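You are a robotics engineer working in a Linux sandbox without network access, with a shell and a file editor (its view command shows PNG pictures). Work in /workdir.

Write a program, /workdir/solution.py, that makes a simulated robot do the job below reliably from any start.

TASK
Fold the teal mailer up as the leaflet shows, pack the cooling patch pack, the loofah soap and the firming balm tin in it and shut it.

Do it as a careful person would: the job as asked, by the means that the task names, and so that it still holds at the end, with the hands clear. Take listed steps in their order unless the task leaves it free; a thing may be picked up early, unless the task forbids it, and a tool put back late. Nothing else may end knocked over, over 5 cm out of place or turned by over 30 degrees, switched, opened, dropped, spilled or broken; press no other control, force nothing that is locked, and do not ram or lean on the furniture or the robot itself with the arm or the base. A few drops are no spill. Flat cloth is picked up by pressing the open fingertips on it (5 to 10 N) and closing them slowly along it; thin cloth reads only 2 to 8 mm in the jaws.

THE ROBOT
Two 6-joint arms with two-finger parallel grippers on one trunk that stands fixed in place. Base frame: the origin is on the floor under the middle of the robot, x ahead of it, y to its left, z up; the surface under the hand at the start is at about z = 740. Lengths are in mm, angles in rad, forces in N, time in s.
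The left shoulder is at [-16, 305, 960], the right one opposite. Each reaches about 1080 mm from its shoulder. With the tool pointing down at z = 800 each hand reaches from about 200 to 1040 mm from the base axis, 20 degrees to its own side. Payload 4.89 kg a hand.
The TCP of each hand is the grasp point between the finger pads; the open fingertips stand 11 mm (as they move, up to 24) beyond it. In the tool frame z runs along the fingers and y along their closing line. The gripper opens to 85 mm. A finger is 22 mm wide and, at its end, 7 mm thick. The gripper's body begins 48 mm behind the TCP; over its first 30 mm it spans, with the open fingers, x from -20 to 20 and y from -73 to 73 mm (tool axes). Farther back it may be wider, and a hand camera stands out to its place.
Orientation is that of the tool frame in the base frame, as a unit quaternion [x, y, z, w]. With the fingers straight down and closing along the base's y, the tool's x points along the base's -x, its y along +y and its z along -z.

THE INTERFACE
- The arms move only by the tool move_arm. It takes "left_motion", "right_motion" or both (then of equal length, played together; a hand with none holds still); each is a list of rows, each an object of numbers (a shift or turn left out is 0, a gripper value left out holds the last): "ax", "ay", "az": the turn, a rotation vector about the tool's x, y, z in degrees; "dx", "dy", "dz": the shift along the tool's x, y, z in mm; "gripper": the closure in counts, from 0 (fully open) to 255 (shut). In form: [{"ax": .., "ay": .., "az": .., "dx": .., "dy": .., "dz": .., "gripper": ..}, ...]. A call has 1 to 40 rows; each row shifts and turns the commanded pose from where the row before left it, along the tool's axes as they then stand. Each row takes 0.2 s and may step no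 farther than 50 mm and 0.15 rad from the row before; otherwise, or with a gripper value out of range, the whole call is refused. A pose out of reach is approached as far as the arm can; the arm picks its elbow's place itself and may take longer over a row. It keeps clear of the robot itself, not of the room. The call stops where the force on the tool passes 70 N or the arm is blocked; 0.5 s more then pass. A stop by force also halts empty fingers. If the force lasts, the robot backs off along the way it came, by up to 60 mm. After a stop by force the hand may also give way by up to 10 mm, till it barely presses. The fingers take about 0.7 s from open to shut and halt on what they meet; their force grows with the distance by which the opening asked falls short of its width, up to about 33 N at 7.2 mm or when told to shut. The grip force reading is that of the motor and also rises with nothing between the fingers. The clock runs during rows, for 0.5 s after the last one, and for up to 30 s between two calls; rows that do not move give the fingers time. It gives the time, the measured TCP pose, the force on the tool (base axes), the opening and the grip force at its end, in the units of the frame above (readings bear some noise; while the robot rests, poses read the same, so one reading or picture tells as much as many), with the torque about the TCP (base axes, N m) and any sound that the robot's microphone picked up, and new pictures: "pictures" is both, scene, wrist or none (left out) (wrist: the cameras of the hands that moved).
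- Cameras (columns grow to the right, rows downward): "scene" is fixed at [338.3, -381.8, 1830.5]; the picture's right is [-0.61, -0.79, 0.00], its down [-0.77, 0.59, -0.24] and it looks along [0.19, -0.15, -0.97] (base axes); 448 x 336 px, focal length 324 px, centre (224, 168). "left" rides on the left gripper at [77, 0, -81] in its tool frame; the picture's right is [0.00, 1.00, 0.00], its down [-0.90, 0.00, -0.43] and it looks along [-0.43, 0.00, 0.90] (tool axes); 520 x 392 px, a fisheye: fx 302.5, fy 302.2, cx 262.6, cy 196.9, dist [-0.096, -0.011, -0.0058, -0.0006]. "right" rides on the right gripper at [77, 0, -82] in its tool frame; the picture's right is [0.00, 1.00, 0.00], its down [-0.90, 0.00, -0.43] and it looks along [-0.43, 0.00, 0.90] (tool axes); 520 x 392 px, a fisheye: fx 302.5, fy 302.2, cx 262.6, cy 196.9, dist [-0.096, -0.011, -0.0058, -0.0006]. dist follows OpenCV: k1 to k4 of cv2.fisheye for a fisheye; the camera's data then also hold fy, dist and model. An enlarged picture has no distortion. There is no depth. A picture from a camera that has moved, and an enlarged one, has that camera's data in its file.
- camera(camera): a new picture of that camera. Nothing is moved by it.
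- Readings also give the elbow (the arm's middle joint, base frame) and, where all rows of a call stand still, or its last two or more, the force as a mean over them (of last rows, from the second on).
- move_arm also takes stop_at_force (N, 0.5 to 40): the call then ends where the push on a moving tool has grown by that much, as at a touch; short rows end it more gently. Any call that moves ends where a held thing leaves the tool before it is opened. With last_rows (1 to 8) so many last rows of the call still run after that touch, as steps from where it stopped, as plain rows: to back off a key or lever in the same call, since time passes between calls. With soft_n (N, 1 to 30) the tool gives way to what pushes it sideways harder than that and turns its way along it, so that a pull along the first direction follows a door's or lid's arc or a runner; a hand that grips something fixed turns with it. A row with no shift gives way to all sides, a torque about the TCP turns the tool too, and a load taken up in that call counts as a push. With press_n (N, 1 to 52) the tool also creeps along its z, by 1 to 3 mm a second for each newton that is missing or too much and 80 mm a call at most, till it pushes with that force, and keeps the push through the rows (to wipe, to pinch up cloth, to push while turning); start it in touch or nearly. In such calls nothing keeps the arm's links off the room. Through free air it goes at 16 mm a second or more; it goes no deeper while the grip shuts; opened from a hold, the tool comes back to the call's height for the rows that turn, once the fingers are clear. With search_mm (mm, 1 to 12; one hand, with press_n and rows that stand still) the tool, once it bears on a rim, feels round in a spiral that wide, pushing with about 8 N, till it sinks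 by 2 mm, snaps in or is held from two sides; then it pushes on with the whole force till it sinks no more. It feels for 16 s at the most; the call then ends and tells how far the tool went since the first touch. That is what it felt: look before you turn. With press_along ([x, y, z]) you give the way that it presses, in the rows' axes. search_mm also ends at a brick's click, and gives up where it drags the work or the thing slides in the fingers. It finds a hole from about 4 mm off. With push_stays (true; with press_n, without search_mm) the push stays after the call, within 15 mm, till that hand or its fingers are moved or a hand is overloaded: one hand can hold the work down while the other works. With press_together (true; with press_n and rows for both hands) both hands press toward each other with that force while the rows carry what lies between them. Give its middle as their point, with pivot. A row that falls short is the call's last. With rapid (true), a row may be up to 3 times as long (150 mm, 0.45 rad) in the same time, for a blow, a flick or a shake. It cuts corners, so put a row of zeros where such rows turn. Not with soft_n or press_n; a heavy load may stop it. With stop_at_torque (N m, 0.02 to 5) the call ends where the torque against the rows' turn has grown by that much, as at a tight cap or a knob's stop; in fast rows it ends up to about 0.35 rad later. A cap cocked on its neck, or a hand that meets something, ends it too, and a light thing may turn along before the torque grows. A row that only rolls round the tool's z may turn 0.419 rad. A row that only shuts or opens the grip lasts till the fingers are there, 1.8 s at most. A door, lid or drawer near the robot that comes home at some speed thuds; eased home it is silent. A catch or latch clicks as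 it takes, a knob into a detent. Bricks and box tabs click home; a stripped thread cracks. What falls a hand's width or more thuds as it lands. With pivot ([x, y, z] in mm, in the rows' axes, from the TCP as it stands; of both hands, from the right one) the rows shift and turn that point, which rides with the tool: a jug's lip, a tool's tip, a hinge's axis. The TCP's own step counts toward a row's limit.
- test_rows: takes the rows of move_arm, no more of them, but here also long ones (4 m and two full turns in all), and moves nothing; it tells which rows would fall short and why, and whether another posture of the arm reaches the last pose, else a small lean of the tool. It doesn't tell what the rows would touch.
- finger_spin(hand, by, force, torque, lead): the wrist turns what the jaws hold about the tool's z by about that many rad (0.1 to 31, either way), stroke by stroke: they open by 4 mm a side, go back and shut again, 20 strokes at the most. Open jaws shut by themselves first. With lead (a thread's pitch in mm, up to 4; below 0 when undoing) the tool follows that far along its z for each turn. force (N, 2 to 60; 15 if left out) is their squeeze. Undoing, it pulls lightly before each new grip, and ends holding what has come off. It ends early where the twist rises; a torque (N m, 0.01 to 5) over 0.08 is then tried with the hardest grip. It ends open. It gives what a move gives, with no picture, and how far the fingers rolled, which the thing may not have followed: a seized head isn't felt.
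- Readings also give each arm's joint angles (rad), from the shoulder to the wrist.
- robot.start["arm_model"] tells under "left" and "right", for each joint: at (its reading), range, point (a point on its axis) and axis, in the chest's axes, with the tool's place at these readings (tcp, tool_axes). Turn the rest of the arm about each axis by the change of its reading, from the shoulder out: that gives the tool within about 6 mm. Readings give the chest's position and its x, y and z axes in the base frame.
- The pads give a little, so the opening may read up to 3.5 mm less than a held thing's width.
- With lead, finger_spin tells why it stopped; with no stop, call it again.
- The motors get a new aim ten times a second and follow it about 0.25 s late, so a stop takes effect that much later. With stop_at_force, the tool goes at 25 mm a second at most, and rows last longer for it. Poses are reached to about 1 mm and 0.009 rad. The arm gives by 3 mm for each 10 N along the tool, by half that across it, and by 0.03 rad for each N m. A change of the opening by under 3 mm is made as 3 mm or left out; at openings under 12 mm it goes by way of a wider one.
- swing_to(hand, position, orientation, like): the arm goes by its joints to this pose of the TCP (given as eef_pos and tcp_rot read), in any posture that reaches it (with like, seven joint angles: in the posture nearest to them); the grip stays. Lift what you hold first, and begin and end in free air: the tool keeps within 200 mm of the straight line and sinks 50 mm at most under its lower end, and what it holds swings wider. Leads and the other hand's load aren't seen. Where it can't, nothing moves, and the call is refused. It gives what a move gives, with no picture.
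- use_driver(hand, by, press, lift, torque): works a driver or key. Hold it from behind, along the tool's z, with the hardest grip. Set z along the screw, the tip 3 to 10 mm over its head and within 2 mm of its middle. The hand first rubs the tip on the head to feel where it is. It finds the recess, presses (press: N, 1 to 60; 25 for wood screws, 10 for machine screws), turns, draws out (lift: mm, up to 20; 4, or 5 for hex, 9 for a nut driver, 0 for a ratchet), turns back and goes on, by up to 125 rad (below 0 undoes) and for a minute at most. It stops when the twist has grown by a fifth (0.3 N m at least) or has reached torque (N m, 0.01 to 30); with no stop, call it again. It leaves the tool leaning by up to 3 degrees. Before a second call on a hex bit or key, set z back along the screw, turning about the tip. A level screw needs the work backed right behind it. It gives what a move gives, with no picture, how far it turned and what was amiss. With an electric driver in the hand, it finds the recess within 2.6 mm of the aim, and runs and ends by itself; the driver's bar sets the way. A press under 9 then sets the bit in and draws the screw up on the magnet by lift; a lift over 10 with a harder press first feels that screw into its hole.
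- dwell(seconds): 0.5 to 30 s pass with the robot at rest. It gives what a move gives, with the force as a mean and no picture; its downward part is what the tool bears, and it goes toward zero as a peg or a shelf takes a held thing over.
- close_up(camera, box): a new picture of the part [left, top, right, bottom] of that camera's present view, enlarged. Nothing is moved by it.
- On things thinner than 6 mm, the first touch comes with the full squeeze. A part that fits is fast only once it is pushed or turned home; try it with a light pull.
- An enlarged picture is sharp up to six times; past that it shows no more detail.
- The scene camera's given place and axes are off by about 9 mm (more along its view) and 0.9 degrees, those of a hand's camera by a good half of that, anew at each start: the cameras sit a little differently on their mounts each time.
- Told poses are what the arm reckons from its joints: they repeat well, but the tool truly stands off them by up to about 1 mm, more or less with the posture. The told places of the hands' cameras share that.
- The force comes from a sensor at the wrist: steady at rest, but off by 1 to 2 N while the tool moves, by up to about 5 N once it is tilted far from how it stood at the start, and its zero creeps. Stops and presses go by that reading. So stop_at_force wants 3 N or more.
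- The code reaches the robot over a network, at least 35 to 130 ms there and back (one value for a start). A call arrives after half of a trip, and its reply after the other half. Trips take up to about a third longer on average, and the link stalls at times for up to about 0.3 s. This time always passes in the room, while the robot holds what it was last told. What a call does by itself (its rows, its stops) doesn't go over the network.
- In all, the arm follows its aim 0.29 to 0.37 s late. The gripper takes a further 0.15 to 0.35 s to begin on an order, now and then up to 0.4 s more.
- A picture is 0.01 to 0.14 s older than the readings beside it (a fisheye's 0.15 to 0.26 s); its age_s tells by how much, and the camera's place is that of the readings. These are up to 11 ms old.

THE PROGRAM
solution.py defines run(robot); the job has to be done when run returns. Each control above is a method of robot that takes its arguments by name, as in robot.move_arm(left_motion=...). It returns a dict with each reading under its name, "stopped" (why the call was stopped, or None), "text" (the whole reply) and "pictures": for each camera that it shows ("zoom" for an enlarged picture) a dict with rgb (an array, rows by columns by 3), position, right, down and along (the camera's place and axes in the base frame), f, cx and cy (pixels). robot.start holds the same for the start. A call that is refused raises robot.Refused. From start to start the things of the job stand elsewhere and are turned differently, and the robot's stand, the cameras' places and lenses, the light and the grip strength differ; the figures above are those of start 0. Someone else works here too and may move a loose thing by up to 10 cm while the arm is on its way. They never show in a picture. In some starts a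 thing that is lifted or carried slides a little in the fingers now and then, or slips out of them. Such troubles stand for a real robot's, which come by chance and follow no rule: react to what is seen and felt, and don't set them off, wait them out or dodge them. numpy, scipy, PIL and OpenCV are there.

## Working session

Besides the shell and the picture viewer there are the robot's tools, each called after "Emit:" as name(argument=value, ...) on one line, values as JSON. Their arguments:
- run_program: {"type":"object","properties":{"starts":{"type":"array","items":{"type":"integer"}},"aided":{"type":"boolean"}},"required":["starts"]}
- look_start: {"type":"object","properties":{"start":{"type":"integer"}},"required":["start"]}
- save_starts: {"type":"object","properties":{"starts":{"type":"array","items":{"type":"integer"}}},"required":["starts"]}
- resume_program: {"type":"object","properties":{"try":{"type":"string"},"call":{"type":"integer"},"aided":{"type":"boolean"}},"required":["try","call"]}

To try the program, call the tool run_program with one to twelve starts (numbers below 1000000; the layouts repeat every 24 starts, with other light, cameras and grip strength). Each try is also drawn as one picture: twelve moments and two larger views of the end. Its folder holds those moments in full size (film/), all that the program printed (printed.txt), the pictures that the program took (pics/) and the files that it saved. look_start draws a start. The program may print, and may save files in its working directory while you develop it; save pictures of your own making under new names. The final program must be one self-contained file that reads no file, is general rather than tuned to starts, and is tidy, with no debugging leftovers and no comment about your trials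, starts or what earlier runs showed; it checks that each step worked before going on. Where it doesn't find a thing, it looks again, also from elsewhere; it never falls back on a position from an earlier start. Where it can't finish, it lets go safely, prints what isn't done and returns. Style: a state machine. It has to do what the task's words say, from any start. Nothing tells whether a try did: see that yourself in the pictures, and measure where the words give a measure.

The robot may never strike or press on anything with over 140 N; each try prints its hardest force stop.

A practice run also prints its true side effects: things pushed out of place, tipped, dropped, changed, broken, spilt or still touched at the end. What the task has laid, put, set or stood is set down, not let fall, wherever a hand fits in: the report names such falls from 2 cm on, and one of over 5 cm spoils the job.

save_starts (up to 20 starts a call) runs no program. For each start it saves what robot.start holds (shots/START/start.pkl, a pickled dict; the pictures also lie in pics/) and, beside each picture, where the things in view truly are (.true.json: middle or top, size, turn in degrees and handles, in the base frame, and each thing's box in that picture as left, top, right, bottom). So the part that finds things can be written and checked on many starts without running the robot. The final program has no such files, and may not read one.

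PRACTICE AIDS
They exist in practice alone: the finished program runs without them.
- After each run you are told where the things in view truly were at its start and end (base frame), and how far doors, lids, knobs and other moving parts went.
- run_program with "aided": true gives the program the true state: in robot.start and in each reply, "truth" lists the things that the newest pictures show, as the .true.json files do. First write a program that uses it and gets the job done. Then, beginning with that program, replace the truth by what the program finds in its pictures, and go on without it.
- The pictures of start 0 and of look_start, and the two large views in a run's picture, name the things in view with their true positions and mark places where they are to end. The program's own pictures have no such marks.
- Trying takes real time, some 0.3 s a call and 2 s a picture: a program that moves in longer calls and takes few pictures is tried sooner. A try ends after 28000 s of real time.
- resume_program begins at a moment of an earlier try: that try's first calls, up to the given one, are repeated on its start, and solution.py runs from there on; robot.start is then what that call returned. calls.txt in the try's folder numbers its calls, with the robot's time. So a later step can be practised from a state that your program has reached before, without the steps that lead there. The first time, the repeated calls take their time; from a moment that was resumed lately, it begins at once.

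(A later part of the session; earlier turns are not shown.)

Emit:
run_program(starts=[120,121,122,123,124,125,126,127,128,129,130,131], aided=false)

```text
start 120: the program ran to its end; ended at 813 s after 353 calls; force stops 0; side effects: none; picture: runs/064_start120/film.png
truly, at the start (base frame, mm): teal mailer middle [440.0, -509.0, 741.0], turned -79.0 degrees; cooling patch pack middle [679.0, -121.0, 749.0], turned 96.0 degrees; teal mailer inside top [444.0, -508.0, 743.0], turned -79.0 degrees; loofah soap middle [416.0, -99.0, 750.0], turned 50.0 degrees; firming balm tin middle [506.0, -909.0, 749.0], turned 130.0 degrees; teal mailer back wall middle [526.0, -493.0, 741.0], turned to -0.0 degrees (shut 90.0, open 0.0); teal mailer right outer wall middle [463.0, -631.0, 741.0], turned to -0.0 degrees (shut 90.0, open 0.0); teal mailer right back ear middle [546.0, -606.0, 741.0], turned to 0.0 degrees (shut 90.0, open 0.0); teal mailer right wall top middle [469.0, -664.0, 741.0], turned to 0.0 degrees (shut 90.0, open 0.0); teal mailer front wall middle [355.0, -525.0, 741.0], turned to 0.0 degrees (shut 90.0, open 0.0); teal mailer right front ear middle [377.0, -637.0, 741.0], turned to -0.0 degrees (shut 90.0, open 0.0); teal mailer right inner wall middle [476.0, -697.0, 741.0], turned to 0.0 degrees (shut 90.0, open 0.0); teal mailer lid middle [610.0, -477.0, 741.0], turned to -0.0 degrees (shut 90.0, open 0.0); teal mailer right lid wing middle [630.0, -580.0, 741.0], turned to 0.0 degrees (shut 90.0, open 0.0); teal mailer left back ear middle [504.0, -380.0, 741.0], turned to 0.0 degrees (shut 90.0, open 0.0); teal mailer left outer wall middle [418.0, -387.0, 741.0], turned to -0.0 degrees (shut 90.0, open 0.0)
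truly, at the end (base frame, mm): teal mailer left wall top middle [533.0, 9.0, 802.0], turned to 93.4 degrees (shut 90.0, open 0.0); teal mailer right wall top middle [527.0, -172.0, 803.0], turned to 82.8 degrees (shut 90.0, open 0.0); teal mailer left lid wing middle [534.0, 0.0, 778.0], turned to 91.2 degrees (shut 90.0, open 0.0); teal mailer right lid wing middle [528.0, -164.0, 778.0], turned to 89.0 degrees (shut 90.0, open 0.0); teal mailer left outer wall middle [533.0, 12.0, 772.0], turned to 89.6 degrees (shut 90.0, open 0.0); teal mailer left inner wall middle [533.0, 5.0, 772.0], turned to 85.9 degrees (shut 90.0, open 0.0); teal mailer right inner wall middle [527.0, -168.0, 773.0], turned to 96.4 degrees (shut 90.0, open 0.0); teal mailer right outer wall middle [527.0, -175.0, 772.0], turned to 89.6 degrees (shut 90.0, open 0.0); teal mailer lid middle [531.0, -82.0, 800.0], turned to 91.3 degrees (shut 90.0, open 0.0); teal mailer front wall middle [473.0, -80.0, 772.0], turned to 89.3 degrees (shut 90.0, open 0.0); teal mailer tuck flap middle [476.0, -80.0, 771.0], turned to 88.3 degrees (shut 90.0, open 0.0); teal mailer back wall middle [586.0, -83.0, 772.0], turned to 91.1 degrees (shut 90.0, open 0.0); wiring chart middle [866.0, -170.0, 873.0], turned 90.0 degrees
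truly, parts that move: teal mailer back wall turns from 90 (shut) to 0 (open) degrees: -0 at the start, -0.4 to 143.5 on the way, 91.1 at the end; teal mailer right outer wall turns from 90 (shut) to 0 (open) degrees: -0 at the start, -0 to 90.4 on the way, 89.6 at the end; teal mailer right back ear turns from 90 (shut) to 0 (open) degrees: 0 at the start, -16.1 to 136.3 on the way, 89.5 at the end; teal mailer right wall top turns from 90 (shut) to 0 (open) degrees: 0 at the start, -0.5 to 84 on the way, 82.8 at the end; teal mailer front wall turns from 90 (shut) to 0 (open) degrees: 0 at the start, -3.2 to 140.9 on the way, 89.3 at the end; teal mailer right front ear turns from 90 (shut) to 0 (open) degrees: -0 at the start, -12.5 to 138.9 on the way, 89.5 at the end; teal mailer right inner wall turns from 90 (shut) to 0 (open) degrees: 0 at the start, 0 to 114.8 on the way, 96.4 at the end; teal mailer lid turns from 90 (shut) to 0 (open) degrees: -0 at the start, -10.1 to 91.3 on the way, 91.3 at the end
Setback while trying to clear the way for the blank: stopped in row 25 (right hand): the held thing left the tool; the commanded pose is now the measured one
Setback while trying to slide the blank to the table's edge: the fingertip caught on something
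Setback while trying to pack the goods: stopped in row 6 (right hand): the held thing left the tool; the commanded pose is now the measured one
The mailer is folded, packed and shut.

start 121: the program ran to its end; ended at 820 s after 343 calls; force stops 0; side effects: none; picture: runs/064_start121/film.png
truly, at the start (base frame, mm): teal mailer middle [770.0, -36.0, 741.0], turned -39.0 degrees; cooling patch pack middle [673.0, 277.0, 749.0], turned 142.0 degrees; teal mailer inside top [772.0, -33.0, 743.0], turned -39.0 degrees; loofah soap middle [496.0, 221.0, 750.0], turned -152.0 degrees; firming balm tin middle [1045.0, -287.0, 749.0], turned -103.0 degrees; wiring chart middle [839.0, 457.0, 873.0], turned 135.0 degrees; teal mailer front wall middle [715.0, -104.0, 741.0], turned to 0.0 degrees (shut 90.0, open 0.0); teal mailer right front ear middle [805.0, -175.0, 741.0], turned to -0.0 degrees (shut 90.0, open 0.0); teal mailer left lid wing middle [798.0, 164.0, 741.0], turned to 0.0 degrees (shut 90.0, open 0.0); teal mailer left front ear middle [627.0, -31.0, 741.0], turned to -0.0 degrees (shut 90.0, open 0.0); teal mailer right outer wall middle [866.0, -114.0, 741.0], turned to -0.0 degrees (shut 90.0, open 0.0); teal mailer right wall top middle [892.0, -136.0, 741.0], turned to 0.0 degrees (shut 90.0, open 0.0); teal mailer left back ear middle [734.0, 102.0, 741.0], turned to 0.0 degrees (shut 90.0, open 0.0); teal mailer right inner wall middle [918.0, -157.0, 741.0], turned to 0.0 degrees (shut 90.0, open 0.0); teal mailer left inner wall middle [621.0, 84.0, 741.0], turned to 0.0 degrees (shut 90.0, open 0.0); teal mailer left wall top middle [647.0, 63.0, 741.0], turned to 0.0 degrees (shut 90.0, open 0.0)
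truly, at the end (base frame, mm): teal mailer right wall top middle [720.0, -33.0, 803.0], turned to 83.0 degrees (shut 90.0, open 0.0); teal mailer left wall top middle [662.0, 137.0, 802.0], turned to 93.2 degrees (shut 90.0, open 0.0); teal mailer left lid wing middle [665.0, 130.0, 778.0], turned to 89.7 degrees (shut 90.0, open 0.0); teal mailer right lid wing middle [718.0, -26.0, 778.0], turned to 89.1 degrees (shut 90.0, open 0.0); teal mailer left outer wall middle [661.0, 140.0, 772.0], turned to 89.6 degrees (shut 90.0, open 0.0); teal mailer right inner wall middle [719.0, -30.0, 773.0], turned to 96.3 degrees (shut 90.0, open 0.0); teal mailer right outer wall middle [721.0, -37.0, 772.0], turned to 89.6 degrees (shut 90.0, open 0.0); teal mailer left inner wall middle [663.0, 134.0, 772.0], turned to 86.1 degrees (shut 90.0, open 0.0); teal mailer lid middle [691.0, 52.0, 800.0], turned to 91.3 degrees (shut 90.0, open 0.0); teal mailer front wall middle [637.0, 33.0, 772.0], turned to 89.3 degrees (shut 90.0, open 0.0); teal mailer tuck flap middle [640.0, 34.0, 771.0], turned to 88.3 degrees (shut 90.0, open 0.0); teal mailer back wall middle [744.0, 70.0, 772.0], turned to 91.1 degrees (shut 90.0, open 0.0); wiring chart middle [839.0, 457.0, 873.0], turned 135.0 degrees
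truly, parts that move: teal mailer front wall turns from 90 (shut) to 0 (open) degrees: 0 at the start, -3.3 to 141.9 on the way, 89.3 at the end; teal mailer right front ear turns from 90 (shut) to 0 (open) degrees: -0 at the start, -14.6 to 137.4 on the way, 89.5 at the end; teal mailer left lid wing turns from 90 (shut) to 0 (open) degrees: 0 at the start, -1.5 to 155.5 on the way, 89.7 at the end; teal mailer left front ear turns from 90 (shut) to 0 (open) degrees: -0 at the start, -14.6 to 139.5 on the way, 89.5 at the end; teal mailer right outer wall turns from 90 (shut) to 0 (open) degrees: -0 at the start, -0 to 90.4 on the way, 89.6 at the end; teal mailer right wall top turns from 90 (shut) to 0 (open) degrees: 0 at the start, -0.5 to 84.1 on the way, 83 at the end; teal mailer left back ear turns from 90 (shut) to 0 (open) degrees: 0 at the start, -11.1 to 138.6 on the way, 89.5 at the end; teal mailer right inner wall turns from 90 (shut) to 0 (open) degrees: 0 at the start, 0 to 117.7 on the way, 96.3 at the end
The mailer is folded, packed and shut.

start 122: the program ran to its end; ended at 766 s after 329 calls; force stops 0; side effects: none; picture: runs/064_start122/film.png
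truly, at the start (base frame, mm): teal mailer middle [591.0, -465.0, 741.0], turned -75.0 degrees; cooling patch pack middle [679.0, -155.0, 749.0], turned -106.0 degrees; teal mailer inside top [595.0, -464.0, 743.0], turned -75.0 degrees; loofah soap middle [515.0, -193.0, 750.0], turned -62.0 degrees; firming balm tin middle [757.0, -728.0, 749.0], turned -37.0 degrees; teal mailer front wall middle [507.0, -487.0, 741.0], turned to 0.0 degrees (shut 90.0, open 0.0); teal mailer right front ear middle [537.0, -598.0, 741.0], turned to -0.0 degrees (shut 90.0, open 0.0); teal mailer left front ear middle [479.0, -376.0, 741.0], turned to -0.0 degrees (shut 90.0, open 0.0); teal mailer right outer wall middle [622.0, -585.0, 741.0], turned to -0.0 degrees (shut 90.0, open 0.0); teal mailer left outer wall middle [559.0, -345.0, 741.0], turned to -0.0 degrees (shut 90.0, open 0.0); teal mailer right wall top middle [631.0, -618.0, 741.0], turned to 0.0 degrees (shut 90.0, open 0.0); teal mailer left wall top middle [550.0, -313.0, 741.0], turned to 0.0 degrees (shut 90.0, open 0.0); teal mailer right inner wall middle [640.0, -650.0, 741.0], turned to 0.0 degrees (shut 90.0, open 0.0); teal mailer left inner wall middle [542.0, -280.0, 741.0], turned to 0.0 degrees (shut 90.0, open 0.0); teal mailer back wall middle [675.0, -443.0, 741.0], turned to -0.0 degrees (shut 90.0, open 0.0); teal mailer right back ear middle [703.0, -554.0, 741.0], turned to 0.0 degrees (shut 90.0, open 0.0)
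truly, at the end (base frame, mm): teal mailer left wall top middle [535.0, -38.0, 802.0], turned to 93.8 degrees (shut 90.0, open 0.0); teal mailer right wall top middle [532.0, -218.0, 803.0], turned to 86.8 degrees (shut 90.0, open 0.0); teal mailer left lid wing middle [535.0, -46.0, 778.0], turned to 89.2 degrees (shut 90.0, open 0.0); teal mailer right lid wing middle [533.0, -210.0, 778.0], turned to 89.8 degrees (shut 90.0, open 0.0); teal mailer left outer wall middle [535.0, -35.0, 772.0], turned to 89.6 degrees (shut 90.0, open 0.0); teal mailer right outer wall middle [532.0, -222.0, 772.0], turned to 89.6 degrees (shut 90.0, open 0.0); teal mailer right inner wall middle [532.0, -215.0, 773.0], turned to 92.6 degrees (shut 90.0, open 0.0); teal mailer left inner wall middle [535.0, -42.0, 772.0], turned to 85.5 degrees (shut 90.0, open 0.0); teal mailer lid middle [534.0, -128.0, 800.0], turned to 91.2 degrees (shut 90.0, open 0.0); teal mailer front wall middle [477.0, -127.0, 772.0], turned to 89.2 degrees (shut 90.0, open 0.0); teal mailer tuck flap middle [480.0, -127.0, 771.0], turned to 88.4 degrees (shut 90.0, open 0.0); teal mailer back wall middle [589.0, -129.0, 772.0], turned to 91.1 degrees (shut 90.0, open 0.0)
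truly, parts that move: teal mailer front wall turns from 90 (shut) to 0 (open) degrees: 0 at the start, -3.4 to 141.3 on the way, 89.2 at the end; teal mailer right front ear turns from 90 (shut) to 0 (open) degrees: -0 at the start, -13.4 to 139.4 on the way, 89.5 at the end; teal mailer left front ear turns from 90 (shut) to 0 (open) degrees: -0 at the start, -13.4 to 136.6 on the way, 89.5 at the end; teal mailer right outer wall turns from 90 (shut) to 0 (open) degrees: -0 at the start, -0 to 90.4 on the way, 89.6 at the end; teal mailer left outer wall turns from 90 (shut) to 0 (open) degrees: -0 at the start, -0 to 90.4 on the way, 89.6 at the end; teal mailer right wall top turns from 90 (shut) to 0 (open) degrees: 0 at the start, -0.5 to 87.8 on the way, 86.8 at the end; teal mailer left wall top turns from 90 (shut) to 0 (open) degrees: 0 at the start, 0 to 98.6 on the way, 93.8 at the end; teal mailer right inner wall turns from 90 (shut) to 0 (open) degrees: 0 at the start, 0 to 115.8 on the way, 92.6 at the end
The mailer is folded, packed and shut.

start 123: the program ran to its end; ended at 802 s after 337 calls; force stops 0; side effects: none; picture: runs/064_start123/film.png
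truly, at the start (base frame, mm): teal mailer middle [766.0, -60.0, 741.0], turned -154.0 degrees; cooling patch pack middle [610.0, 188.0, 749.0], turned -83.0 degrees; teal mailer inside top [768.0, -64.0, 743.0], turned -154.0 degrees; loofah soap middle [520.0, 115.0, 750.0], turned 171.0 degrees; firming balm tin middle [1009.0, -318.0, 749.0], turned 73.0 degrees; wiring chart middle [803.0, 351.0, 873.0], turned 135.0 degrees; teal mailer right inner wall middle [595.0, -145.0, 741.0], turned to 0.0 degrees (shut 90.0, open 0.0); teal mailer right wall top middle [625.0, -131.0, 741.0], turned to 0.0 degrees (shut 90.0, open 0.0); teal mailer right outer wall middle [655.0, -115.0, 741.0], turned to -0.0 degrees (shut 90.0, open 0.0); teal mailer front wall middle [727.0, 17.0, 741.0], turned to 0.0 degrees (shut 90.0, open 0.0); teal mailer right back ear middle [701.0, -188.0, 741.0], turned to 0.0 degrees (shut 90.0, open 0.0); teal mailer right front ear middle [625.0, -35.0, 741.0], turned to -0.0 degrees (shut 90.0, open 0.0); teal mailer right lid wing middle [750.0, -262.0, 741.0], turned to 0.0 degrees (shut 90.0, open 0.0); teal mailer left front ear middle [830.0, 68.0, 741.0], turned to -0.0 degrees (shut 90.0, open 0.0); teal mailer back wall middle [805.0, -138.0, 741.0], turned to -0.0 degrees (shut 90.0, open 0.0)
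truly, at the end (base frame, mm): teal mailer middle [662.0, -68.0, 741.0], turned -71.0 degrees; teal mailer right wall top middle [691.0, -153.0, 803.0], turned to 85.6 degrees (shut 90.0, open 0.0); teal mailer left wall top middle [632.0, 17.0, 803.0], turned to 89.5 degrees (shut 90.0, open 0.0); teal mailer right lid wing middle [688.0, -145.0, 779.0], turned to 91.4 degrees (shut 90.0, open 0.0); teal mailer left lid wing middle [635.0, 10.0, 779.0], turned to 90.0 degrees (shut 90.0, open 0.0); teal mailer right outer wall middle [692.0, -156.0, 772.0], turned to 89.6 degrees (shut 90.0, open 0.0); teal mailer right inner wall middle [690.0, -150.0, 773.0], turned to 93.7 degrees (shut 90.0, open 0.0); teal mailer left outer wall middle [631.0, 21.0, 772.0], turned to 89.5 degrees (shut 90.0, open 0.0); teal mailer left inner wall middle [634.0, 14.0, 773.0], turned to 89.8 degrees (shut 90.0, open 0.0); teal mailer lid middle [662.0, -68.0, 801.0], turned to 90.1 degrees (shut 90.0, open 0.0); teal mailer tuck flap middle [611.0, -85.0, 773.0], turned to 89.5 degrees (shut 90.0, open 0.0); teal mailer front wall middle [608.0, -86.0, 772.0], turned to 89.2 degrees (shut 90.0, open 0.0); teal mailer back wall middle [715.0, -50.0, 772.0], turned to 91.1 degrees (shut 90.0, open 0.0); wiring chart middle [803.0, 351.0, 873.0], turned 135.0 degrees
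truly, parts that move: teal mailer right inner wall turns from 90 (shut) to 0 (open) degrees: 0 at the start, 0 to 116.3 on the way, 93.7 at the end; teal mailer right wall top turns from 90 (shut) to 0 (open) degrees: 0 at the start, -0.6 to 86.5 on the way, 85.6 at the end; teal mailer right outer wall turns from 90 (shut) to 0 (open) degrees: -0 at the start, -0 to 90.4 on the way, 89.6 at the end; teal mailer front wall turns from 90 (shut) to 0 (open) degrees: 0 at the start, -3.1 to 140 on the way, 89.2 at the end; teal mailer right back ear turns from 90 (shut) to 0 (open) degrees: 0 at the start, -9.6 to 139.7 on the way, 89.5 at the end; teal mailer right front ear turns from 90 (shut) to 0 (open) degrees: -0 at the start, -10.7 to 140.1 on the way, 89.5 at the end; teal mailer right lid wing turns from 90 (shut) to 0 (open) degrees: 0 at the start, -0.6 to 162 on the way, 91.4 at the end; teal mailer left front ear turns from 90 (shut) to 0 (open) degrees: -0 at the start, -10.7 to 135.2 on the way, 89.5 at the end
The mailer is folded, packed and shut.

start 124: the program ran to its end; ended at 872 s after 366 calls; force stops 0; side effects: none; picture: runs/064_start124/film.png
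truly, at the start (base frame, mm): teal mailer middle [508.0, -613.0, 741.0], turned -76.0 degrees; cooling patch pack middle [625.0, -136.0, 749.0], turned -6.0 degrees; teal mailer inside top [512.0, -612.0, 743.0], turned -76.0 degrees; loofah soap middle [499.0, -265.0, 750.0], turned 148.0 degrees; firming balm tin middle [677.0, -863.0, 749.0], turned 173.0 degrees; teal mailer right front ear middle [454.0, -746.0, 741.0], turned to -0.0 degrees (shut 90.0, open 0.0); teal mailer front wall middle [424.0, -635.0, 741.0], turned to 0.0 degrees (shut 90.0, open 0.0); teal mailer right outer wall middle [539.0, -734.0, 741.0], turned to -0.0 degrees (shut 90.0, open 0.0); teal mailer right wall top middle [548.0, -766.0, 741.0], turned to 0.0 degrees (shut 90.0, open 0.0); teal mailer right inner wall middle [556.0, -799.0, 741.0], turned to 0.0 degrees (shut 90.0, open 0.0); teal mailer left front ear middle [396.0, -524.0, 741.0], turned to -0.0 degrees (shut 90.0, open 0.0)
truly, at the end (base frame, mm): teal mailer right wall top middle [514.0, -273.0, 803.0], turned to 84.7 degrees (shut 90.0, open 0.0); teal mailer left wall top middle [521.0, -93.0, 802.0], turned to 93.2 degrees (shut 90.0, open 0.0); teal mailer left lid wing middle [522.0, -102.0, 778.0], turned to 91.0 degrees (shut 90.0, open 0.0); teal mailer right lid wing middle [515.0, -265.0, 778.0], turned to 89.1 degrees (shut 90.0, open 0.0); teal mailer left outer wall middle [521.0, -90.0, 772.0], turned to 89.6 degrees (shut 90.0, open 0.0); teal mailer right outer wall middle [513.0, -277.0, 772.0], turned to 89.6 degrees (shut 90.0, open 0.0); teal mailer right inner wall middle [514.0, -269.0, 773.0], turned to 94.6 degrees (shut 90.0, open 0.0); teal mailer left inner wall middle [521.0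, -97.0, 772.0], turned to 86.1 degrees (shut 90.0, open 0.0); teal mailer lid middle [518.0, -183.0, 800.0], turned to 91.2 degrees (shut 90.0, open 0.0); teal mailer front wall middle [461.0, -181.0, 772.0], turned to 89.2 degrees (shut 90.0, open 0.0); teal mailer tuck flap middle [464.0, -181.0, 771.0], turned to 88.3 degrees (shut 90.0, open 0.0); teal mailer back wall middle [573.0, -185.0, 772.0], turned to 91.1 degrees (shut 90.0, open 0.0)
truly, parts that move: teal mailer right front ear turns from 90 (shut) to 0 (open) degrees: -0 at the start, -9.2 to 142.1 on the way, 89.5 at the end; teal mailer front wall turns from 90 (shut) to 0 (open) degrees: 0 at the start, -3.2 to 139.3 on the way, 89.2 at the end; teal mailer right outer wall turns from 90 (shut) to 0 (open) degrees: -0 at the start, -0 to 90.4 on the way, 89.6 at the end; teal mailer right wall top turns from 90 (shut) to 0 (open) degrees: 0 at the start, -0.5 to 86 on the way, 84.7 at the end; teal mailer right inner wall turns from 90 (shut) to 0 (open) degrees: 0 at the start, 0 to 115.6 on the way, 94.6 at the end; teal mailer left front ear turns from 90 (shut) to 0 (open) degrees: -0 at the start, -9.2 to 137.3 on the way, 89.5 at the end; teal mailer back wall turns from 90 (shut) to 0 (open) degrees: -0 at the start, -0.4 to 142 on the way, 91.1 at the end; teal mailer left back ear turns from 90 (shut) to 0 (open) degrees: 0 at the start, -12.2 to 135.4 on the way, 89.5 at the end
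Setback while trying to clear the way for the blank: the loofah soap doesn't sit square in the jaws
Setback while trying to pack the goods: stopped in row 2 (right hand): the held thing left the tool; the commanded pose is now the measured one
The mailer is folded, packed and shut.

start 125: the program ran to its end; ended at 1086 s after 497 calls; force stops 0; side effects: none; picture: runs/064_start125/film.png
truly, at the start (base frame, mm): teal mailer middle [716.0, -102.0, 741.0], turned -31.0 degrees; cooling patch pack middle [667.0, 309.0, 749.0], turned 125.0 degrees; teal mailer inside top [718.0, -99.0, 743.0], turned -31.0 degrees; loofah soap middle [408.0, 146.0, 750.0], turned -165.0 degrees; firming balm tin middle [907.0, -301.0, 749.0], turned -60.0 degrees; teal mailer front wall middle [671.0, -176.0, 741.0], turned to 0.0 degrees (shut 90.0, open 0.0); wiring chart middle [768.0, 457.0, 873.0], turned 135.0 degrees; teal mailer left front ear middle [574.0, -116.0, 741.0], turned to -0.0 degrees (shut 90.0, open 0.0); teal mailer right front ear middle [770.0, -235.0, 741.0], turned to -0.0 degrees (shut 90.0, open 0.0); teal mailer left outer wall middle [610.0, -38.0, 741.0], turned to -0.0 degrees (shut 90.0, open 0.0); teal mailer left lid wing middle [716.0, 100.0, 741.0], turned to 0.0 degrees (shut 90.0, open 0.0); teal mailer left wall top middle [581.0, -21.0, 741.0], turned to 0.0 degrees (shut 90.0, open 0.0); teal mailer left inner wall middle [552.0, -4.0, 741.0], turned to 0.0 degrees (shut 90.0, open 0.0); teal mailer right outer wall middle [822.0, -166.0, 741.0], turned to -0.0 degrees (shut 90.0, open 0.0); teal mailer tuck flap middle [847.0, 116.0, 741.0], turned to -0.0 degrees (shut 90.0, open 0.0); teal mailer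 right wall top middle [851.0, -184.0, 741.0], turned to 0.0 degrees (shut 90.0, open 0.0)
truly, at the end (base frame, mm): teal mailer middle [665.0, -8.0, 741.0], turned -69.0 degrees; cooling patch pack middle [651.0, 44.0, 752.0], turned -163.0 degrees; teal mailer inside top [669.0, -6.0, 743.0], turned -69.0 degrees; loofah soap middle [336.0, 214.0, 750.0], turned -113.0 degrees; firming balm tin middle [714.0, -51.0, 753.0], turned -46.0 degrees; teal mailer left wall top middle [633.0, 77.0, 802.0], turned to 90.8 degrees (shut 90.0, open 0.0); teal mailer left lid wing middle [684.0, 111.0, 858.0], turned to 0.5 degrees (shut 90.0, open 0.0); teal mailer left outer wall middle [632.0, 80.0, 772.0], turned to 89.5 degrees (shut 90.0, open 0.0); teal mailer left inner wall middle [635.0, 73.0, 772.0], turned to 88.5 degrees (shut 90.0, open 0.0); wiring chart middle [768.0, 457.0, 873.0], turned 135.0 degrees; teal mailer front wall middle [612.0, -28.0, 772.0], turned to 89.3 degrees (shut 90.0, open 0.0); teal mailer tuck flap middle [723.0, 14.0, 939.0], turned to 1.1 degrees (shut 90.0, open 0.0)
truly, parts that move: teal mailer front wall turns from 90 (shut) to 0 (open) degrees: 0 at the start, -3.4 to 139.8 on the way, 89.3 at the end; teal mailer left front ear turns from 90 (shut) to 0 (open) degrees: -0 at the start, -10.2 to 138 on the way, 89.5 at the end; teal mailer right front ear turns from 90 (shut) to 0 (open) degrees: -0 at the start, -10.2 to 140.3 on the way, 89.5 at the end; teal mailer left outer wall turns from 90 (shut) to 0 (open) degrees: -0 at the start, -0 to 90.4 on the way, 89.5 at the end; teal mailer left lid wing turns from 90 (shut) to 0 (open) degrees: 0 at the start, 0 to 0.5 on the way, 0.5 at the end; teal mailer left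 wall top turns from 90 (shut) to 0 (open) degrees: 0 at the start, 0 to 98.7 on the way, 90.8 at the end; teal mailer left inner wall turns from 90 (shut) to 0 (open) degrees: 0 at the start, 0 to 109.1 on the way, 88.5 at the end; teal mailer right outer wall turns from 90 (shut) to 0 (open) degrees: -0 at the start, -0 to 90.4 on the way, 89.5 at the end
Not done: pack the goods; fold the lid's wings in; bend the flap; shut the lid

start 126: the program ran to its end; ended at 815 s after 352 calls; force stops 0; side effects: none; picture: runs/064_start126/film.png
truly, at the start (base frame, mm): teal mailer middle [433.0, -486.0, 741.0], turned -82.0 degrees; cooling patch pack middle [690.0, -102.0, 749.0], turned -7.0 degrees; teal mailer inside top [437.0, -485.0, 743.0], turned -82.0 degrees; loofah soap middle [647.0, -301.0, 750.0], turned -37.0 degrees; firming balm tin middle [466.0, -779.0, 749.0], turned -27.0 degrees; teal mailer right outer wall middle [449.0, -609.0, 741.0], turned to -0.0 degrees (shut 90.0, open 0.0); teal mailer right wall top middle [454.0, -642.0, 741.0], turned to 0.0 degrees (shut 90.0, open 0.0); teal mailer right back ear middle [533.0, -588.0, 741.0], turned to 0.0 degrees (shut 90.0, open 0.0); teal mailer right inner wall middle [458.0, -675.0, 741.0], turned to 0.0 degrees (shut 90.0, open 0.0); teal mailer right front ear middle [363.0, -611.0, 741.0], turned to -0.0 degrees (shut 90.0, open 0.0); teal mailer back wall middle [519.0, -474.0, 741.0], turned to -0.0 degrees (shut 90.0, open 0.0); teal mailer right lid wing middle [618.0, -566.0, 741.0], turned to 0.0 degrees (shut 90.0, open 0.0); teal mailer front wall middle [347.0, -498.0, 741.0], turned to 0.0 degrees (shut 90.0, open 0.0); teal mailer lid middle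 [604.0, -463.0, 741.0], turned to -0.0 degrees (shut 90.0, open 0.0); teal mailer left back ear middle [502.0, -361.0, 741.0], turned to 0.0 degrees (shut 90.0, open 0.0); teal mailer left outer wall middle [416.0, -363.0, 741.0], turned to -0.0 degrees (shut 90.0, open 0.0)
truly, at the end (base frame, mm): teal mailer left wall top middle [543.0, 9.0, 802.0], turned to 92.8 degrees (shut 90.0, open 0.0); teal mailer right wall top middle [532.0, -171.0, 803.0], turned to 83.5 degrees (shut 90.0, open 0.0); teal mailer left lid wing middle [543.0, 1.0, 778.0], turned to 89.0 degrees (shut 90.0, open 0.0); teal mailer right lid wing middle [533.0, -163.0, 778.0], turned to 89.3 degrees (shut 90.0, open 0.0); teal mailer left outer wall middle [543.0, 12.0, 772.0], turned to 89.6 degrees (shut 90.0, open 0.0); teal mailer right outer wall middle [531.0, -174.0, 772.0], turned to 89.6 degrees (shut 90.0, open 0.0); teal mailer right inner wall middle [532.0, -167.0, 773.0], turned to 95.7 degrees (shut 90.0, open 0.0); teal mailer left inner wall middle [542.0, 5.0, 772.0], turned to 86.5 degrees (shut 90.0, open 0.0); teal mailer lid middle [538.0, -81.0, 800.0], turned to 91.4 degrees (shut 90.0, open 0.0); teal mailer front wall middle [480.0, -77.0, 772.0], turned to 89.3 degrees (shut 90.0, open 0.0); teal mailer tuck flap middle [483.0, -78.0, 771.0], turned to 88.1 degrees (shut 90.0, open 0.0); teal mailer back wall middle [593.0, -84.0, 772.0], turned to 90.9 degrees (shut 90.0, open 0.0); wiring chart middle [866.0, -170.0, 873.0], turned 90.0 degrees
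truly, parts that move: teal mailer right outer wall turns from 90 (shut) to 0 (open) degrees: -0 at the start, -0 to 90.4 on the way, 89.6 at the end; teal mailer right wall top turns from 90 (shut) to 0 (open) degrees: 0 at the start, -0.5 to 84.4 on the way, 83.5 at the end; teal mailer right back ear turns from 90 (shut) to 0 (open) degrees: 0 at the start, -10.9 to 136.7 on the way, 89.5 at the end; teal mailer right inner wall turns from 90 (shut) to 0 (open) degrees: 0 at the start, 0 to 120.3 on the way, 95.7 at the end; teal mailer right front ear turns from 90 (shut) to 0 (open) degrees: -0 at the start, -14.6 to 139.1 on the way, 89.5 at the end; teal mailer back wall turns from 90 (shut) to 0 (open) degrees: -0 at the start, -0.5 to 141.3 on the way, 90.9 at the end; teal mailer right lid wing turns from 90 (shut) to 0 (open) degrees: 0 at the start, 0 to 158.8 on the way, 89.3 at the end; teal mailer front wall turns from 90 (shut) to 0 (open) degrees: 0 at the start, -3.4 to 141.9 on the way, 89.3 at the end
Setback while trying to clear the way for the blank: stopped in row 8 (right hand): the held thing left the tool; the commanded pose is now the measured one
Setback while trying to slide the blank to the table's edge: the fingertip caught on something
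The mailer is folded, packed and shut.

start 127: the program ran to its end; ended at 789 s after 343 calls; force stops 0; side effects: none; picture: runs/064_start127/film.png
truly, at the start (base frame, mm): teal mailer middle [750.0, -44.0, 741.0], turned -28.0 degrees; cooling patch pack middle [482.0, 116.0, 749.0], turned 15.0 degrees; teal mailer inside top [752.0, -40.0, 743.0], turned -28.0 degrees; loofah soap middle [565.0, 183.0, 750.0], turned -149.0 degrees; firming balm tin middle [881.0, -237.0, 749.0], turned -90.0 degrees; teal mailer left inner wall middle [581.0, 45.0, 741.0], turned to 0.0 degrees (shut 90.0, open 0.0); teal mailer left wall top middle [610.0, 30.0, 741.0], turned to 0.0 degrees (shut 90.0, open 0.0); teal mailer left back ear middle [688.0, 86.0, 741.0], turned to 0.0 degrees (shut 90.0, open 0.0); teal mailer left lid wing middle [738.0, 158.0, 741.0], turned to 0.0 degrees (shut 90.0, open 0.0); teal mailer left outer wall middle [640.0, 14.0, 741.0], turned to -0.0 degrees (shut 90.0, open 0.0); teal mailer left front ear middle [609.0, -66.0, 741.0], turned to -0.0 degrees (shut 90.0, open 0.0); wiring chart middle [768.0, 457.0, 873.0], turned 135.0 degrees; teal mailer front wall middle [710.0, -121.0, 741.0], turned to 0.0 degrees (shut 90.0, open 0.0); teal mailer back wall middle [791.0, 34.0, 741.0], turned to -0.0 degrees (shut 90.0, open 0.0); teal mailer lid middle [830.0, 109.0, 741.0], turned to -0.0 degrees (shut 90.0, open 0.0); teal mailer tuck flap middle [868.0, 181.0, 741.0], turned to -0.0 degrees (shut 90.0, open 0.0)
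truly, at the end (base frame, mm): teal mailer left wall top middle [640.0, 84.0, 802.0], turned to 92.8 degrees (shut 90.0, open 0.0); teal mailer right wall top middle [699.0, -87.0, 803.0], turned to 80.1 degrees (shut 90.0, open 0.0); teal mailer left lid wing middle [643.0, 76.0, 778.0], turned to 89.2 degrees (shut 90.0, open 0.0); teal mailer right lid wing middle [697.0, -79.0, 778.0], turned to 89.0 degrees (shut 90.0, open 0.0); teal mailer left outer wall middle [639.0, 87.0, 772.0], turned to 89.6 degrees (shut 90.0, open 0.0); teal mailer right inner wall middle [698.0, -83.0, 774.0], turned to 99.2 degrees (shut 90.0, open 0.0); teal mailer right outer wall middle [700.0, -90.0, 772.0], turned to 89.6 degrees (shut 90.0, open 0.0); teal mailer left inner wall middle [641.0, 80.0, 772.0], turned to 86.5 degrees (shut 90.0, open 0.0); teal mailer lid middle [670.0, -1.0, 800.0], turned to 91.2 degrees (shut 90.0, open 0.0); teal mailer front wall middle [616.0, -20.0, 772.0], turned to 89.2 degrees (shut 90.0, open 0.0); teal mailer tuck flap middle [619.0, -19.0, 771.0], turned to 88.4 degrees (shut 90.0, open 0.0); teal mailer back wall middle [722.0, 17.0, 772.0], turned to 91.2 degrees (shut 90.0, open 0.0); wiring chart middle [768.0, 457.0, 873.0], turned 135.0 degrees
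truly, parts that move: teal mailer left inner wall turns from 90 (shut) to 0 (open) degrees: 0 at the start, 0 to 107 on the way, 86.5 at the end; teal mailer left wall top turns from 90 (shut) to 0 (open) degrees: 0 at the start, 0 to 98.1 on the way, 92.8 at the end; teal mailer left back ear turns from 90 (shut) to 0 (open) degrees: 0 at the start, -10.2 to 136 on the way, 89.5 at the end; teal mailer left lid wing turns from 90 (shut) to 0 (open) degrees: 0 at the start, -1.4 to 154.9 on the way, 89.2 at the end; teal mailer left outer wall turns from 90 (shut) to 0 (open) degrees: -0 at the start, -0 to 90.4 on the way, 89.6 at the end; teal mailer left front ear turns from 90 (shut) to 0 (open) degrees: -0 at the start, -10.4 to 138 on the way, 89.5 at the end; teal mailer front wall turns from 90 (shut) to 0 (open) degrees: 0 at the start, -3.3 to 139.9 on the way, 89.2 at the end; teal mailer back wall turns from 90 (shut) to 0 (open) degrees: -0 at the start, -0.4 to 141 on the way, 91.2 at the end
The mailer is folded, packed and shut.

start 128: the program ran to its end; ended at 850 s after 368 calls; force stops 0; side effects: none; picture: runs/064_start128/film.png
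truly, at the start (base frame, mm): teal mailer middle [699.0, -79.0, 741.0], turned -70.0 degrees; cooling patch pack middle [443.0, 31.0, 749.0], turned 168.0 degrees; teal mailer inside top [702.0, -78.0, 743.0], turned -70.0 degrees; loofah soap middle [526.0, 103.0, 750.0], turned -8.0 degrees; firming balm tin middle [1029.0, -105.0, 749.0], turned 91.0 degrees; teal mailer left inner wall middle [635.0, 101.0, 741.0], turned to 0.0 degrees (shut 90.0, open 0.0); teal mailer left wall top middle [646.0, 70.0, 741.0], turned to 0.0 degrees (shut 90.0, open 0.0); teal mailer left outer wall middle [657.0, 38.0, 741.0], turned to -0.0 degrees (shut 90.0, open 0.0); teal mailer left back ear middle [741.0, 58.0, 741.0], turned to 0.0 degrees (shut 90.0, open 0.0); wiring chart middle [768.0, 386.0, 873.0], turned 135.0 degrees; teal mailer left front ear middle [579.0, 0.0, 741.0], turned to -0.0 degrees (shut 90.0, open 0.0); teal mailer left lid wing middle [827.0, 77.0, 741.0], turned to 0.0 degrees (shut 90.0, open 0.0); teal mailer right inner wall middle [763.0, -259.0, 741.0], turned to 0.0 degrees (shut 90.0, open 0.0); teal mailer right front ear middle [656.0, -216.0, 741.0], turned to -0.0 degrees (shut 90.0, open 0.0); teal mailer back wall middle [781.0, -50.0, 741.0], turned to -0.0 degrees (shut 90.0, open 0.0); teal mailer right wall top middle [751.0, -228.0, 741.0], turned to 0.0 degrees (shut 90.0, open 0.0)
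truly, at the end (base frame, mm): firming balm tin middle [745.0, -78.0, 750.0], turned 123.0 degrees; teal mailer right wall top middle [683.0, -155.0, 803.0], turned to 82.9 degrees (shut 90.0, open 0.0); teal mailer left wall top middle [623.0, 15.0, 802.0], turned to 92.7 degrees (shut 90.0, open 0.0); teal mailer left lid wing middle [626.0, 8.0, 778.0], turned to 89.0 degrees (shut 90.0, open 0.0); teal mailer right lid wing middle [681.0, -147.0, 778.0], turned to 89.8 degrees (shut 90.0, open 0.0); teal mailer left outer wall middle [621.0, 18.0, 772.0], turned to 89.6 degrees (shut 90.0, open 0.0); teal mailer right inner wall middle [682.0, -151.0, 773.0], turned to 96.4 degrees (shut 90.0, open 0.0); teal mailer right outer wall middle [684.0, -158.0, 772.0], turned to 89.6 degrees (shut 90.0, open 0.0); teal mailer left inner wall middle [624.0, 11.0, 772.0], turned to 86.6 degrees (shut 90.0, open 0.0); teal mailer lid middle [653.0, -70.0, 800.0], turned to 91.3 degrees (shut 90.0, open 0.0); teal mailer front wall middle [599.0, -89.0, 772.0], turned to 89.3 degrees (shut 90.0, open 0.0); teal mailer tuck flap middle [602.0, -88.0, 771.0], turned to 88.3 degrees (shut 90.0, open 0.0); teal mailer back wall middle [705.0, -51.0, 772.0], turned to 91.1 degrees (shut 90.0, open 0.0); wiring chart middle [768.0, 386.0, 873.0], turned 135.0 degrees
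truly, parts that move: teal mailer left inner wall turns from 90 (shut) to 0 (open) degrees: 0 at the start, 0 to 107.8 on the way, 86.6 at the end; teal mailer left wall top turns from 90 (shut) to 0 (open) degrees: 0 at the start, 0 to 98.9 on the way, 92.7 at the end; teal mailer left outer wall turns from 90 (shut) to 0 (open) degrees: -0 at the start, -0 to 90.4 on the way, 89.6 at the end; teal mailer left back ear turns from 90 (shut) to 0 (open) degrees: 0 at the start, -11.6 to 137.5 on the way, 89.5 at the end; teal mailer left front ear turns from 90 (shut) to 0 (open) degrees: -0 at the start, -8.8 to 138.8 on the way, 89.5 at the end; teal mailer left lid wing turns from 90 (shut) to 0 (open) degrees: 0 at the start, -1.5 to 155.1 on the way, 89 at the end; teal mailer right inner wall turns from 90 (shut) to 0 (open) degrees: 0 at the start, 0 to 115 on the way, 96.4 at the end; teal mailer right front ear turns from 90 (shut) to 0 (open) degrees: -0 at the start, -8.8 to 139.4 on the way, 89.5 at the end
Setback while trying to pack the goods: the box wasn't where it had been seen
The mailer is folded, packed and shut.

start 129: the program ran to its end; ended at 740 s after 327 calls; force stops 0; side effects: none; picture: runs/064_start129/film.png
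truly, at the start (base frame, mm): teal mailer middle [734.0, 91.0, 741.0], turned -19.0 degrees; cooling patch pack middle [563.0, 356.0, 749.0], turned 53.0 degrees; teal mailer inside top [735.0, 94.0, 743.0], turned -19.0 degrees; loofah soap middle [419.0, 309.0, 750.0], turned -97.0 degrees; firming balm tin middle [1046.0, -174.0, 749.0], turned 58.0 degrees; teal mailer front wall middle [705.0, 9.0, 741.0], turned to 0.0 degrees (shut 90.0, open 0.0); teal mailer left lid wing middle [693.0, 289.0, 741.0], turned to 0.0 degrees (shut 90.0, open 0.0); teal mailer left back ear middle [654.0, 210.0, 741.0], turned to 0.0 degrees (shut 90.0, open 0.0); teal mailer left front ear middle [597.0, 48.0, 741.0], turned to -0.0 degrees (shut 90.0, open 0.0); teal mailer right front ear middle [814.0, -28.0, 741.0], turned to -0.0 degrees (shut 90.0, open 0.0); teal mailer left inner wall middle [554.0, 154.0, 741.0], turned to 0.0 degrees (shut 90.0, open 0.0); teal mailer left wall top middle [585.0, 143.0, 741.0], turned to 0.0 degrees (shut 90.0, open 0.0); teal mailer left outer wall middle [617.0, 132.0, 741.0], turned to -0.0 degrees (shut 90.0, open 0.0); teal mailer lid middle [791.0, 253.0, 741.0], turned to -0.0 degrees (shut 90.0, open 0.0); teal mailer tuck flap middle [818.0, 331.0, 741.0], turned to -0.0 degrees (shut 90.0, open 0.0); teal mailer back wall middle [763.0, 173.0, 741.0], turned to -0.0 degrees (shut 90.0, open 0.0)
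truly, at the end (base frame, mm): teal mailer left wall top middle [652.0, 189.0, 803.0], turned to 87.9 degrees (shut 90.0, open 0.0); teal mailer right wall top middle [706.0, 17.0, 802.0], turned to 93.5 degrees (shut 90.0, open 0.0); teal mailer left lid wing middle [655.0, 182.0, 778.0], turned to 89.0 degrees (shut 90.0, open 0.0); teal mailer right lid wing middle [704.0, 25.0, 778.0], turned to 90.2 degrees (shut 90.0, open 0.0); teal mailer left outer wall middle [651.0, 192.0, 772.0], turned to 89.5 degrees (shut 90.0, open 0.0); teal mailer right outer wall middle [707.0, 14.0, 772.0], turned to 89.6 degrees (shut 90.0, open 0.0); teal mailer left inner wall middle [653.0, 185.0, 773.0], turned to 91.4 degrees (shut 90.0, open 0.0); teal mailer right inner wall middle [705.0, 20.0, 772.0], turned to 85.8 degrees (shut 90.0, open 0.0); teal mailer lid middle [680.0, 103.0, 800.0], turned to 91.2 degrees (shut 90.0, open 0.0); teal mailer front wall middle [625.0, 86.0, 772.0], turned to 89.2 degrees (shut 90.0, open 0.0); teal mailer tuck flap middle [628.0, 87.0, 771.0], turned to 88.4 degrees (shut 90.0, open 0.0); teal mailer back wall middle [733.0, 119.0, 772.0], turned to 91.2 degrees (shut 90.0, open 0.0)
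truly, parts that move: teal mailer front wall turns from 90 (shut) to 0 (open) degrees: 0 at the start, -3.2 to 140.9 on the way, 89.2 at the end; teal mailer left lid wing turns from 90 (shut) to 0 (open) degrees: 0 at the start, -1.5 to 153.5 on the way, 89 at the end; teal mailer left back ear turns from 90 (shut) to 0 (open) degrees: 0 at the start, -12.2 to 134.5 on the way, 89.5 at the end; teal mailer left front ear turns from 90 (shut) to 0 (open) degrees: -0 at the start, -12.6 to 138.3 on the way, 89.5 at the end; teal mailer right front ear turns from 90 (shut) to 0 (open) degrees: -0 at the start, -12.6 to 141.6 on the way, 89.5 at the end; teal mailer left inner wall turns from 90 (shut) to 0 (open) degrees: 0 at the start, 0 to 109.8 on the way, 91.4 at the end; teal mailer left wall top turns from 90 (shut) to 0 (open) degrees: 0 at the start, 0 to 99.1 on the way, 87.9 at the end; teal mailer left outer wall turns from 90 (shut) to 0 (open) degrees: -0 at the start, -0 to 90.4 on the way, 89.5 at the end
Setback while trying to clear the way for the blank: the cooling patch pack doesn't sit square in the jaws
The mailer is folded, packed and shut.

start 130: the program ran to its end; ended at 776 s after 343 calls; force stops 0; side effects: none; picture: runs/064_start130/film.png
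truly, at the start (base frame, mm): teal mailer middle [748.0, -1.0, 741.0], turned -46.0 degrees; cooling patch pack middle [499.0, 368.0, 749.0], turned 53.0 degrees; teal mailer inside top [750.0, 2.0, 743.0], turned -46.0 degrees; loofah soap middle [519.0, 220.0, 750.0], turned -122.0 degrees; firming balm tin middle [1021.0, -157.0, 749.0], turned -144.0 degrees; teal mailer left inner wall middle [615.0, 137.0, 741.0], turned to 0.0 degrees (shut 90.0, open 0.0); teal mailer left wall top middle [638.0, 113.0, 741.0], turned to 0.0 degrees (shut 90.0, open 0.0); teal mailer left back ear middle [730.0, 141.0, 741.0], turned to 0.0 degrees (shut 90.0, open 0.0); teal mailer left outer wall middle [662.0, 88.0, 741.0], turned to -0.0 degrees (shut 90.0, open 0.0); teal mailer left lid wing middle [800.0, 194.0, 741.0], turned to 0.0 degrees (shut 90.0, open 0.0); teal mailer front wall middle [685.0, -61.0, 741.0], turned to 0.0 degrees (shut 90.0, open 0.0); teal mailer left front ear middle [606.0, 22.0, 741.0], turned to -0.0 degrees (shut 90.0, open 0.0); wiring chart middle [768.0, 528.0, 873.0], turned 135.0 degrees; teal mailer right front ear middle [766.0, -143.0, 741.0], turned to -0.0 degrees (shut 90.0, open 0.0); teal mailer back wall middle [810.0, 59.0, 741.0], turned to -0.0 degrees (shut 90.0, open 0.0); teal mailer lid middle [872.0, 119.0, 741.0], turned to -0.0 degrees (shut 90.0, open 0.0)
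truly, at the end (base frame, mm): teal mailer left wall top middle [652.0, 136.0, 802.0], turned to 93.6 degrees (shut 90.0, open 0.0); teal mailer right wall top middle [706.0, -35.0, 803.0], turned to 82.7 degrees (shut 90.0, open 0.0); teal mailer left lid wing middle [655.0, 129.0, 778.0], turned to 90.6 degrees (shut 90.0, open 0.0); teal mailer right lid wing middle [705.0, -28.0, 778.0], turned to 89.0 degrees (shut 90.0, open 0.0); teal mailer left outer wall middle [651.0, 140.0, 772.0], turned to 89.6 degrees (shut 90.0, open 0.0); teal mailer right inner wall middle [705.0, -32.0, 773.0], turned to 96.6 degrees (shut 90.0, open 0.0); teal mailer right outer wall middle [707.0, -39.0, 772.0], turned to 89.6 degrees (shut 90.0, open 0.0); teal mailer left inner wall middle [653.0, 133.0, 772.0], turned to 85.7 degrees (shut 90.0, open 0.0); teal mailer lid middle [679.0, 51.0, 800.0], turned to 91.2 degrees (shut 90.0, open 0.0); teal mailer front wall middle [625.0, 33.0, 772.0], turned to 89.2 degrees (shut 90.0, open 0.0); teal mailer tuck flap middle [628.0, 34.0, 771.0], turned to 88.3 degrees (shut 90.0, open 0.0); teal mailer back wall middle [732.0, 67.0, 772.0], turned to 91.1 degrees (shut 90.0, open 0.0); wiring chart middle [768.0, 528.0, 873.0], turned 135.0 degrees
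truly, parts that move: teal mailer left inner wall turns from 90 (shut) to 0 (open) degrees: 0 at the start, 0 to 107.6 on the way, 85.7 at the end; teal mailer left wall top turns from 90 (shut) to 0 (open) degrees: 0 at the start, 0 to 98.6 on the way, 93.6 at the end; teal mailer left back ear turns from 90 (shut) to 0 (open) degrees: 0 at the start, -10.4 to 136.5 on the way, 89.5 at the end; teal mailer left outer wall turns from 90 (shut) to 0 (open) degrees: -0 at the start, -0 to 90.4 on the way, 89.6 at the end; teal mailer left lid wing turns from 90 (shut) to 0 (open) degrees: 0 at the start, -1.5 to 157 on the way, 90.6 at the end; teal mailer front wall turns from 90 (shut) to 0 (open) degrees: 0 at the start, -3.3 to 140.5 on the way, 89.2 at the end; teal mailer left front ear turns from 90 (shut) to 0 (open) degrees: -0 at the start, -11.7 to 140.3 on the way, 89.5 at the end; teal mailer right front ear turns from 90 (shut) to 0 (open) degrees: -0 at the start, -11.7 to 140.5 on the way, 89.5 at the end
Setback while trying to pack the goods: the loofah soap doesn't sit square in the jaws
Setback while trying to pack the goods: the loofah soap met something in the box
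The mailer is folded, packed and shut.

start 131: the program ran to its end; ended at 885 s after 392 calls; force stops 0; side effects: none; picture: runs/064_start131/film.png
truly, at the start (base frame, mm): teal mailer middle [460.0, -473.0, 741.0], turned -110.0 degrees; cooling patch pack middle [688.0, -303.0, 749.0], turned 27.0 degrees; teal mailer inside top [464.0, -475.0, 743.0], turned -110.0 degrees; loofah soap middle [417.0, -131.0, 750.0], turned 8.0 degrees; firming balm tin middle [496.0, -883.0, 749.0], turned 127.0 degrees; teal mailer right outer wall middle [419.0, -590.0, 741.0], turned to -0.0 degrees (shut 90.0, open 0.0); teal mailer right wall top middle [408.0, -622.0, 741.0], turned to 0.0 degrees (shut 90.0, open 0.0); teal mailer right inner wall middle [396.0, -654.0, 741.0], turned to 0.0 degrees (shut 90.0, open 0.0); teal mailer right back ear middle [503.0, -610.0, 741.0], turned to 0.0 degrees (shut 90.0, open 0.0); teal mailer right front ear middle [341.0, -553.0, 741.0], turned to -0.0 degrees (shut 90.0, open 0.0); teal mailer back wall middle [543.0, -503.0, 741.0], turned to -0.0 degrees (shut 90.0, open 0.0); teal mailer right lid wing middle [589.0, -630.0, 741.0], turned to 0.0 degrees (shut 90.0, open 0.0); teal mailer front wall middle [379.0, -444.0, 741.0], turned to 0.0 degrees (shut 90.0, open 0.0); teal mailer lid middle [623.0, -531.0, 741.0], turned to -0.0 degrees (shut 90.0, open 0.0); teal mailer left outer wall middle [502.0, -357.0, 741.0], turned to -0.0 degrees (shut 90.0, open 0.0); teal mailer left back ear middle [580.0, -394.0, 741.0], turned to 0.0 degrees (shut 90.0, open 0.0)
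truly, at the end (base frame, mm): teal mailer right wall top middle [530.0, -165.0, 802.0], turned to 90.8 degrees (shut 90.0, open 0.0); teal mailer left wall top middle [532.0, 16.0, 802.0], turned to 92.8 degrees (shut 90.0, open 0.0); teal mailer right lid wing middle [531.0, -157.0, 778.0], turned to 89.1 degrees (shut 90.0, open 0.0); teal mailer left lid wing middle [533.0, 7.0, 778.0], turned to 91.7 degrees (shut 90.0, open 0.0); teal mailer right outer wall middle [530.0, -168.0, 772.0], turned to 89.5 degrees (shut 90.0, open 0.0); teal mailer left outer wall middle [532.0, 19.0, 772.0], turned to 89.6 degrees (shut 90.0, open 0.0); teal mailer right inner wall middle [530.0, -161.0, 772.0], turned to 88.6 degrees (shut 90.0, open 0.0); teal mailer left inner wall middle [532.0, 12.0, 772.0], turned to 86.5 degrees (shut 90.0, open 0.0); teal mailer lid middle [531.0, -75.0, 800.0], turned to 91.2 degrees (shut 90.0, open 0.0); teal mailer front wall middle [474.0, -74.0, 772.0], turned to 89.3 degrees (shut 90.0, open 0.0); teal mailer tuck flap middle [477.0, -74.0, 771.0], turned to 88.3 degrees (shut 90.0, open 0.0); teal mailer back wall middle [587.0, -75.0, 772.0], turned to 91.1 degrees (shut 90.0, open 0.0); wiring chart middle [866.0, -170.0, 873.0], turned 90.0 degrees
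truly, parts that move: teal mailer right outer wall turns from 90 (shut) to 0 (open) degrees: -0 at the start, -0 to 90.4 on the way, 89.5 at the end; teal mailer right wall top turns from 90 (shut) to 0 (open) degrees: 0 at the start, -0.5 to 92 on the way, 90.8 at the end; teal mailer right inner wall turns from 90 (shut) to 0 (open) degrees: 0 at the start, 0 to 114.5 on the way, 88.6 at the end; teal mailer right back ear turns from 90 (shut) to 0 (open) degrees: 0 at the start, -18.2 to 137.3 on the way, 89.5 at the end; teal mailer right front ear turns from 90 (shut) to 0 (open) degrees: -0 at the start, -14.6 to 138.1 on the way, 89.5 at the end; teal mailer back wall turns from 90 (shut) to 0 (open) degrees: -0 at the start, -0.4 to 144.3 on the way, 91.1 at the end; teal mailer right lid wing turns from 90 (shut) to 0 (open) degrees: 0 at the start, -2.1 to 155.2 on the way, 89.1 at the end; teal mailer front wall turns from 90 (shut) to 0 (open) degrees: 0 at the start, -3.2 to 141.9 on the way, 89.3 at the end
Setback while trying to slide the blank to the table's edge: the fingertip caught on something
Setback while trying to pack the goods: stopped in row 22 (right hand): the held thing left the tool; the commanded pose is now the measured one
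The mailer is folded, packed and shut.
```

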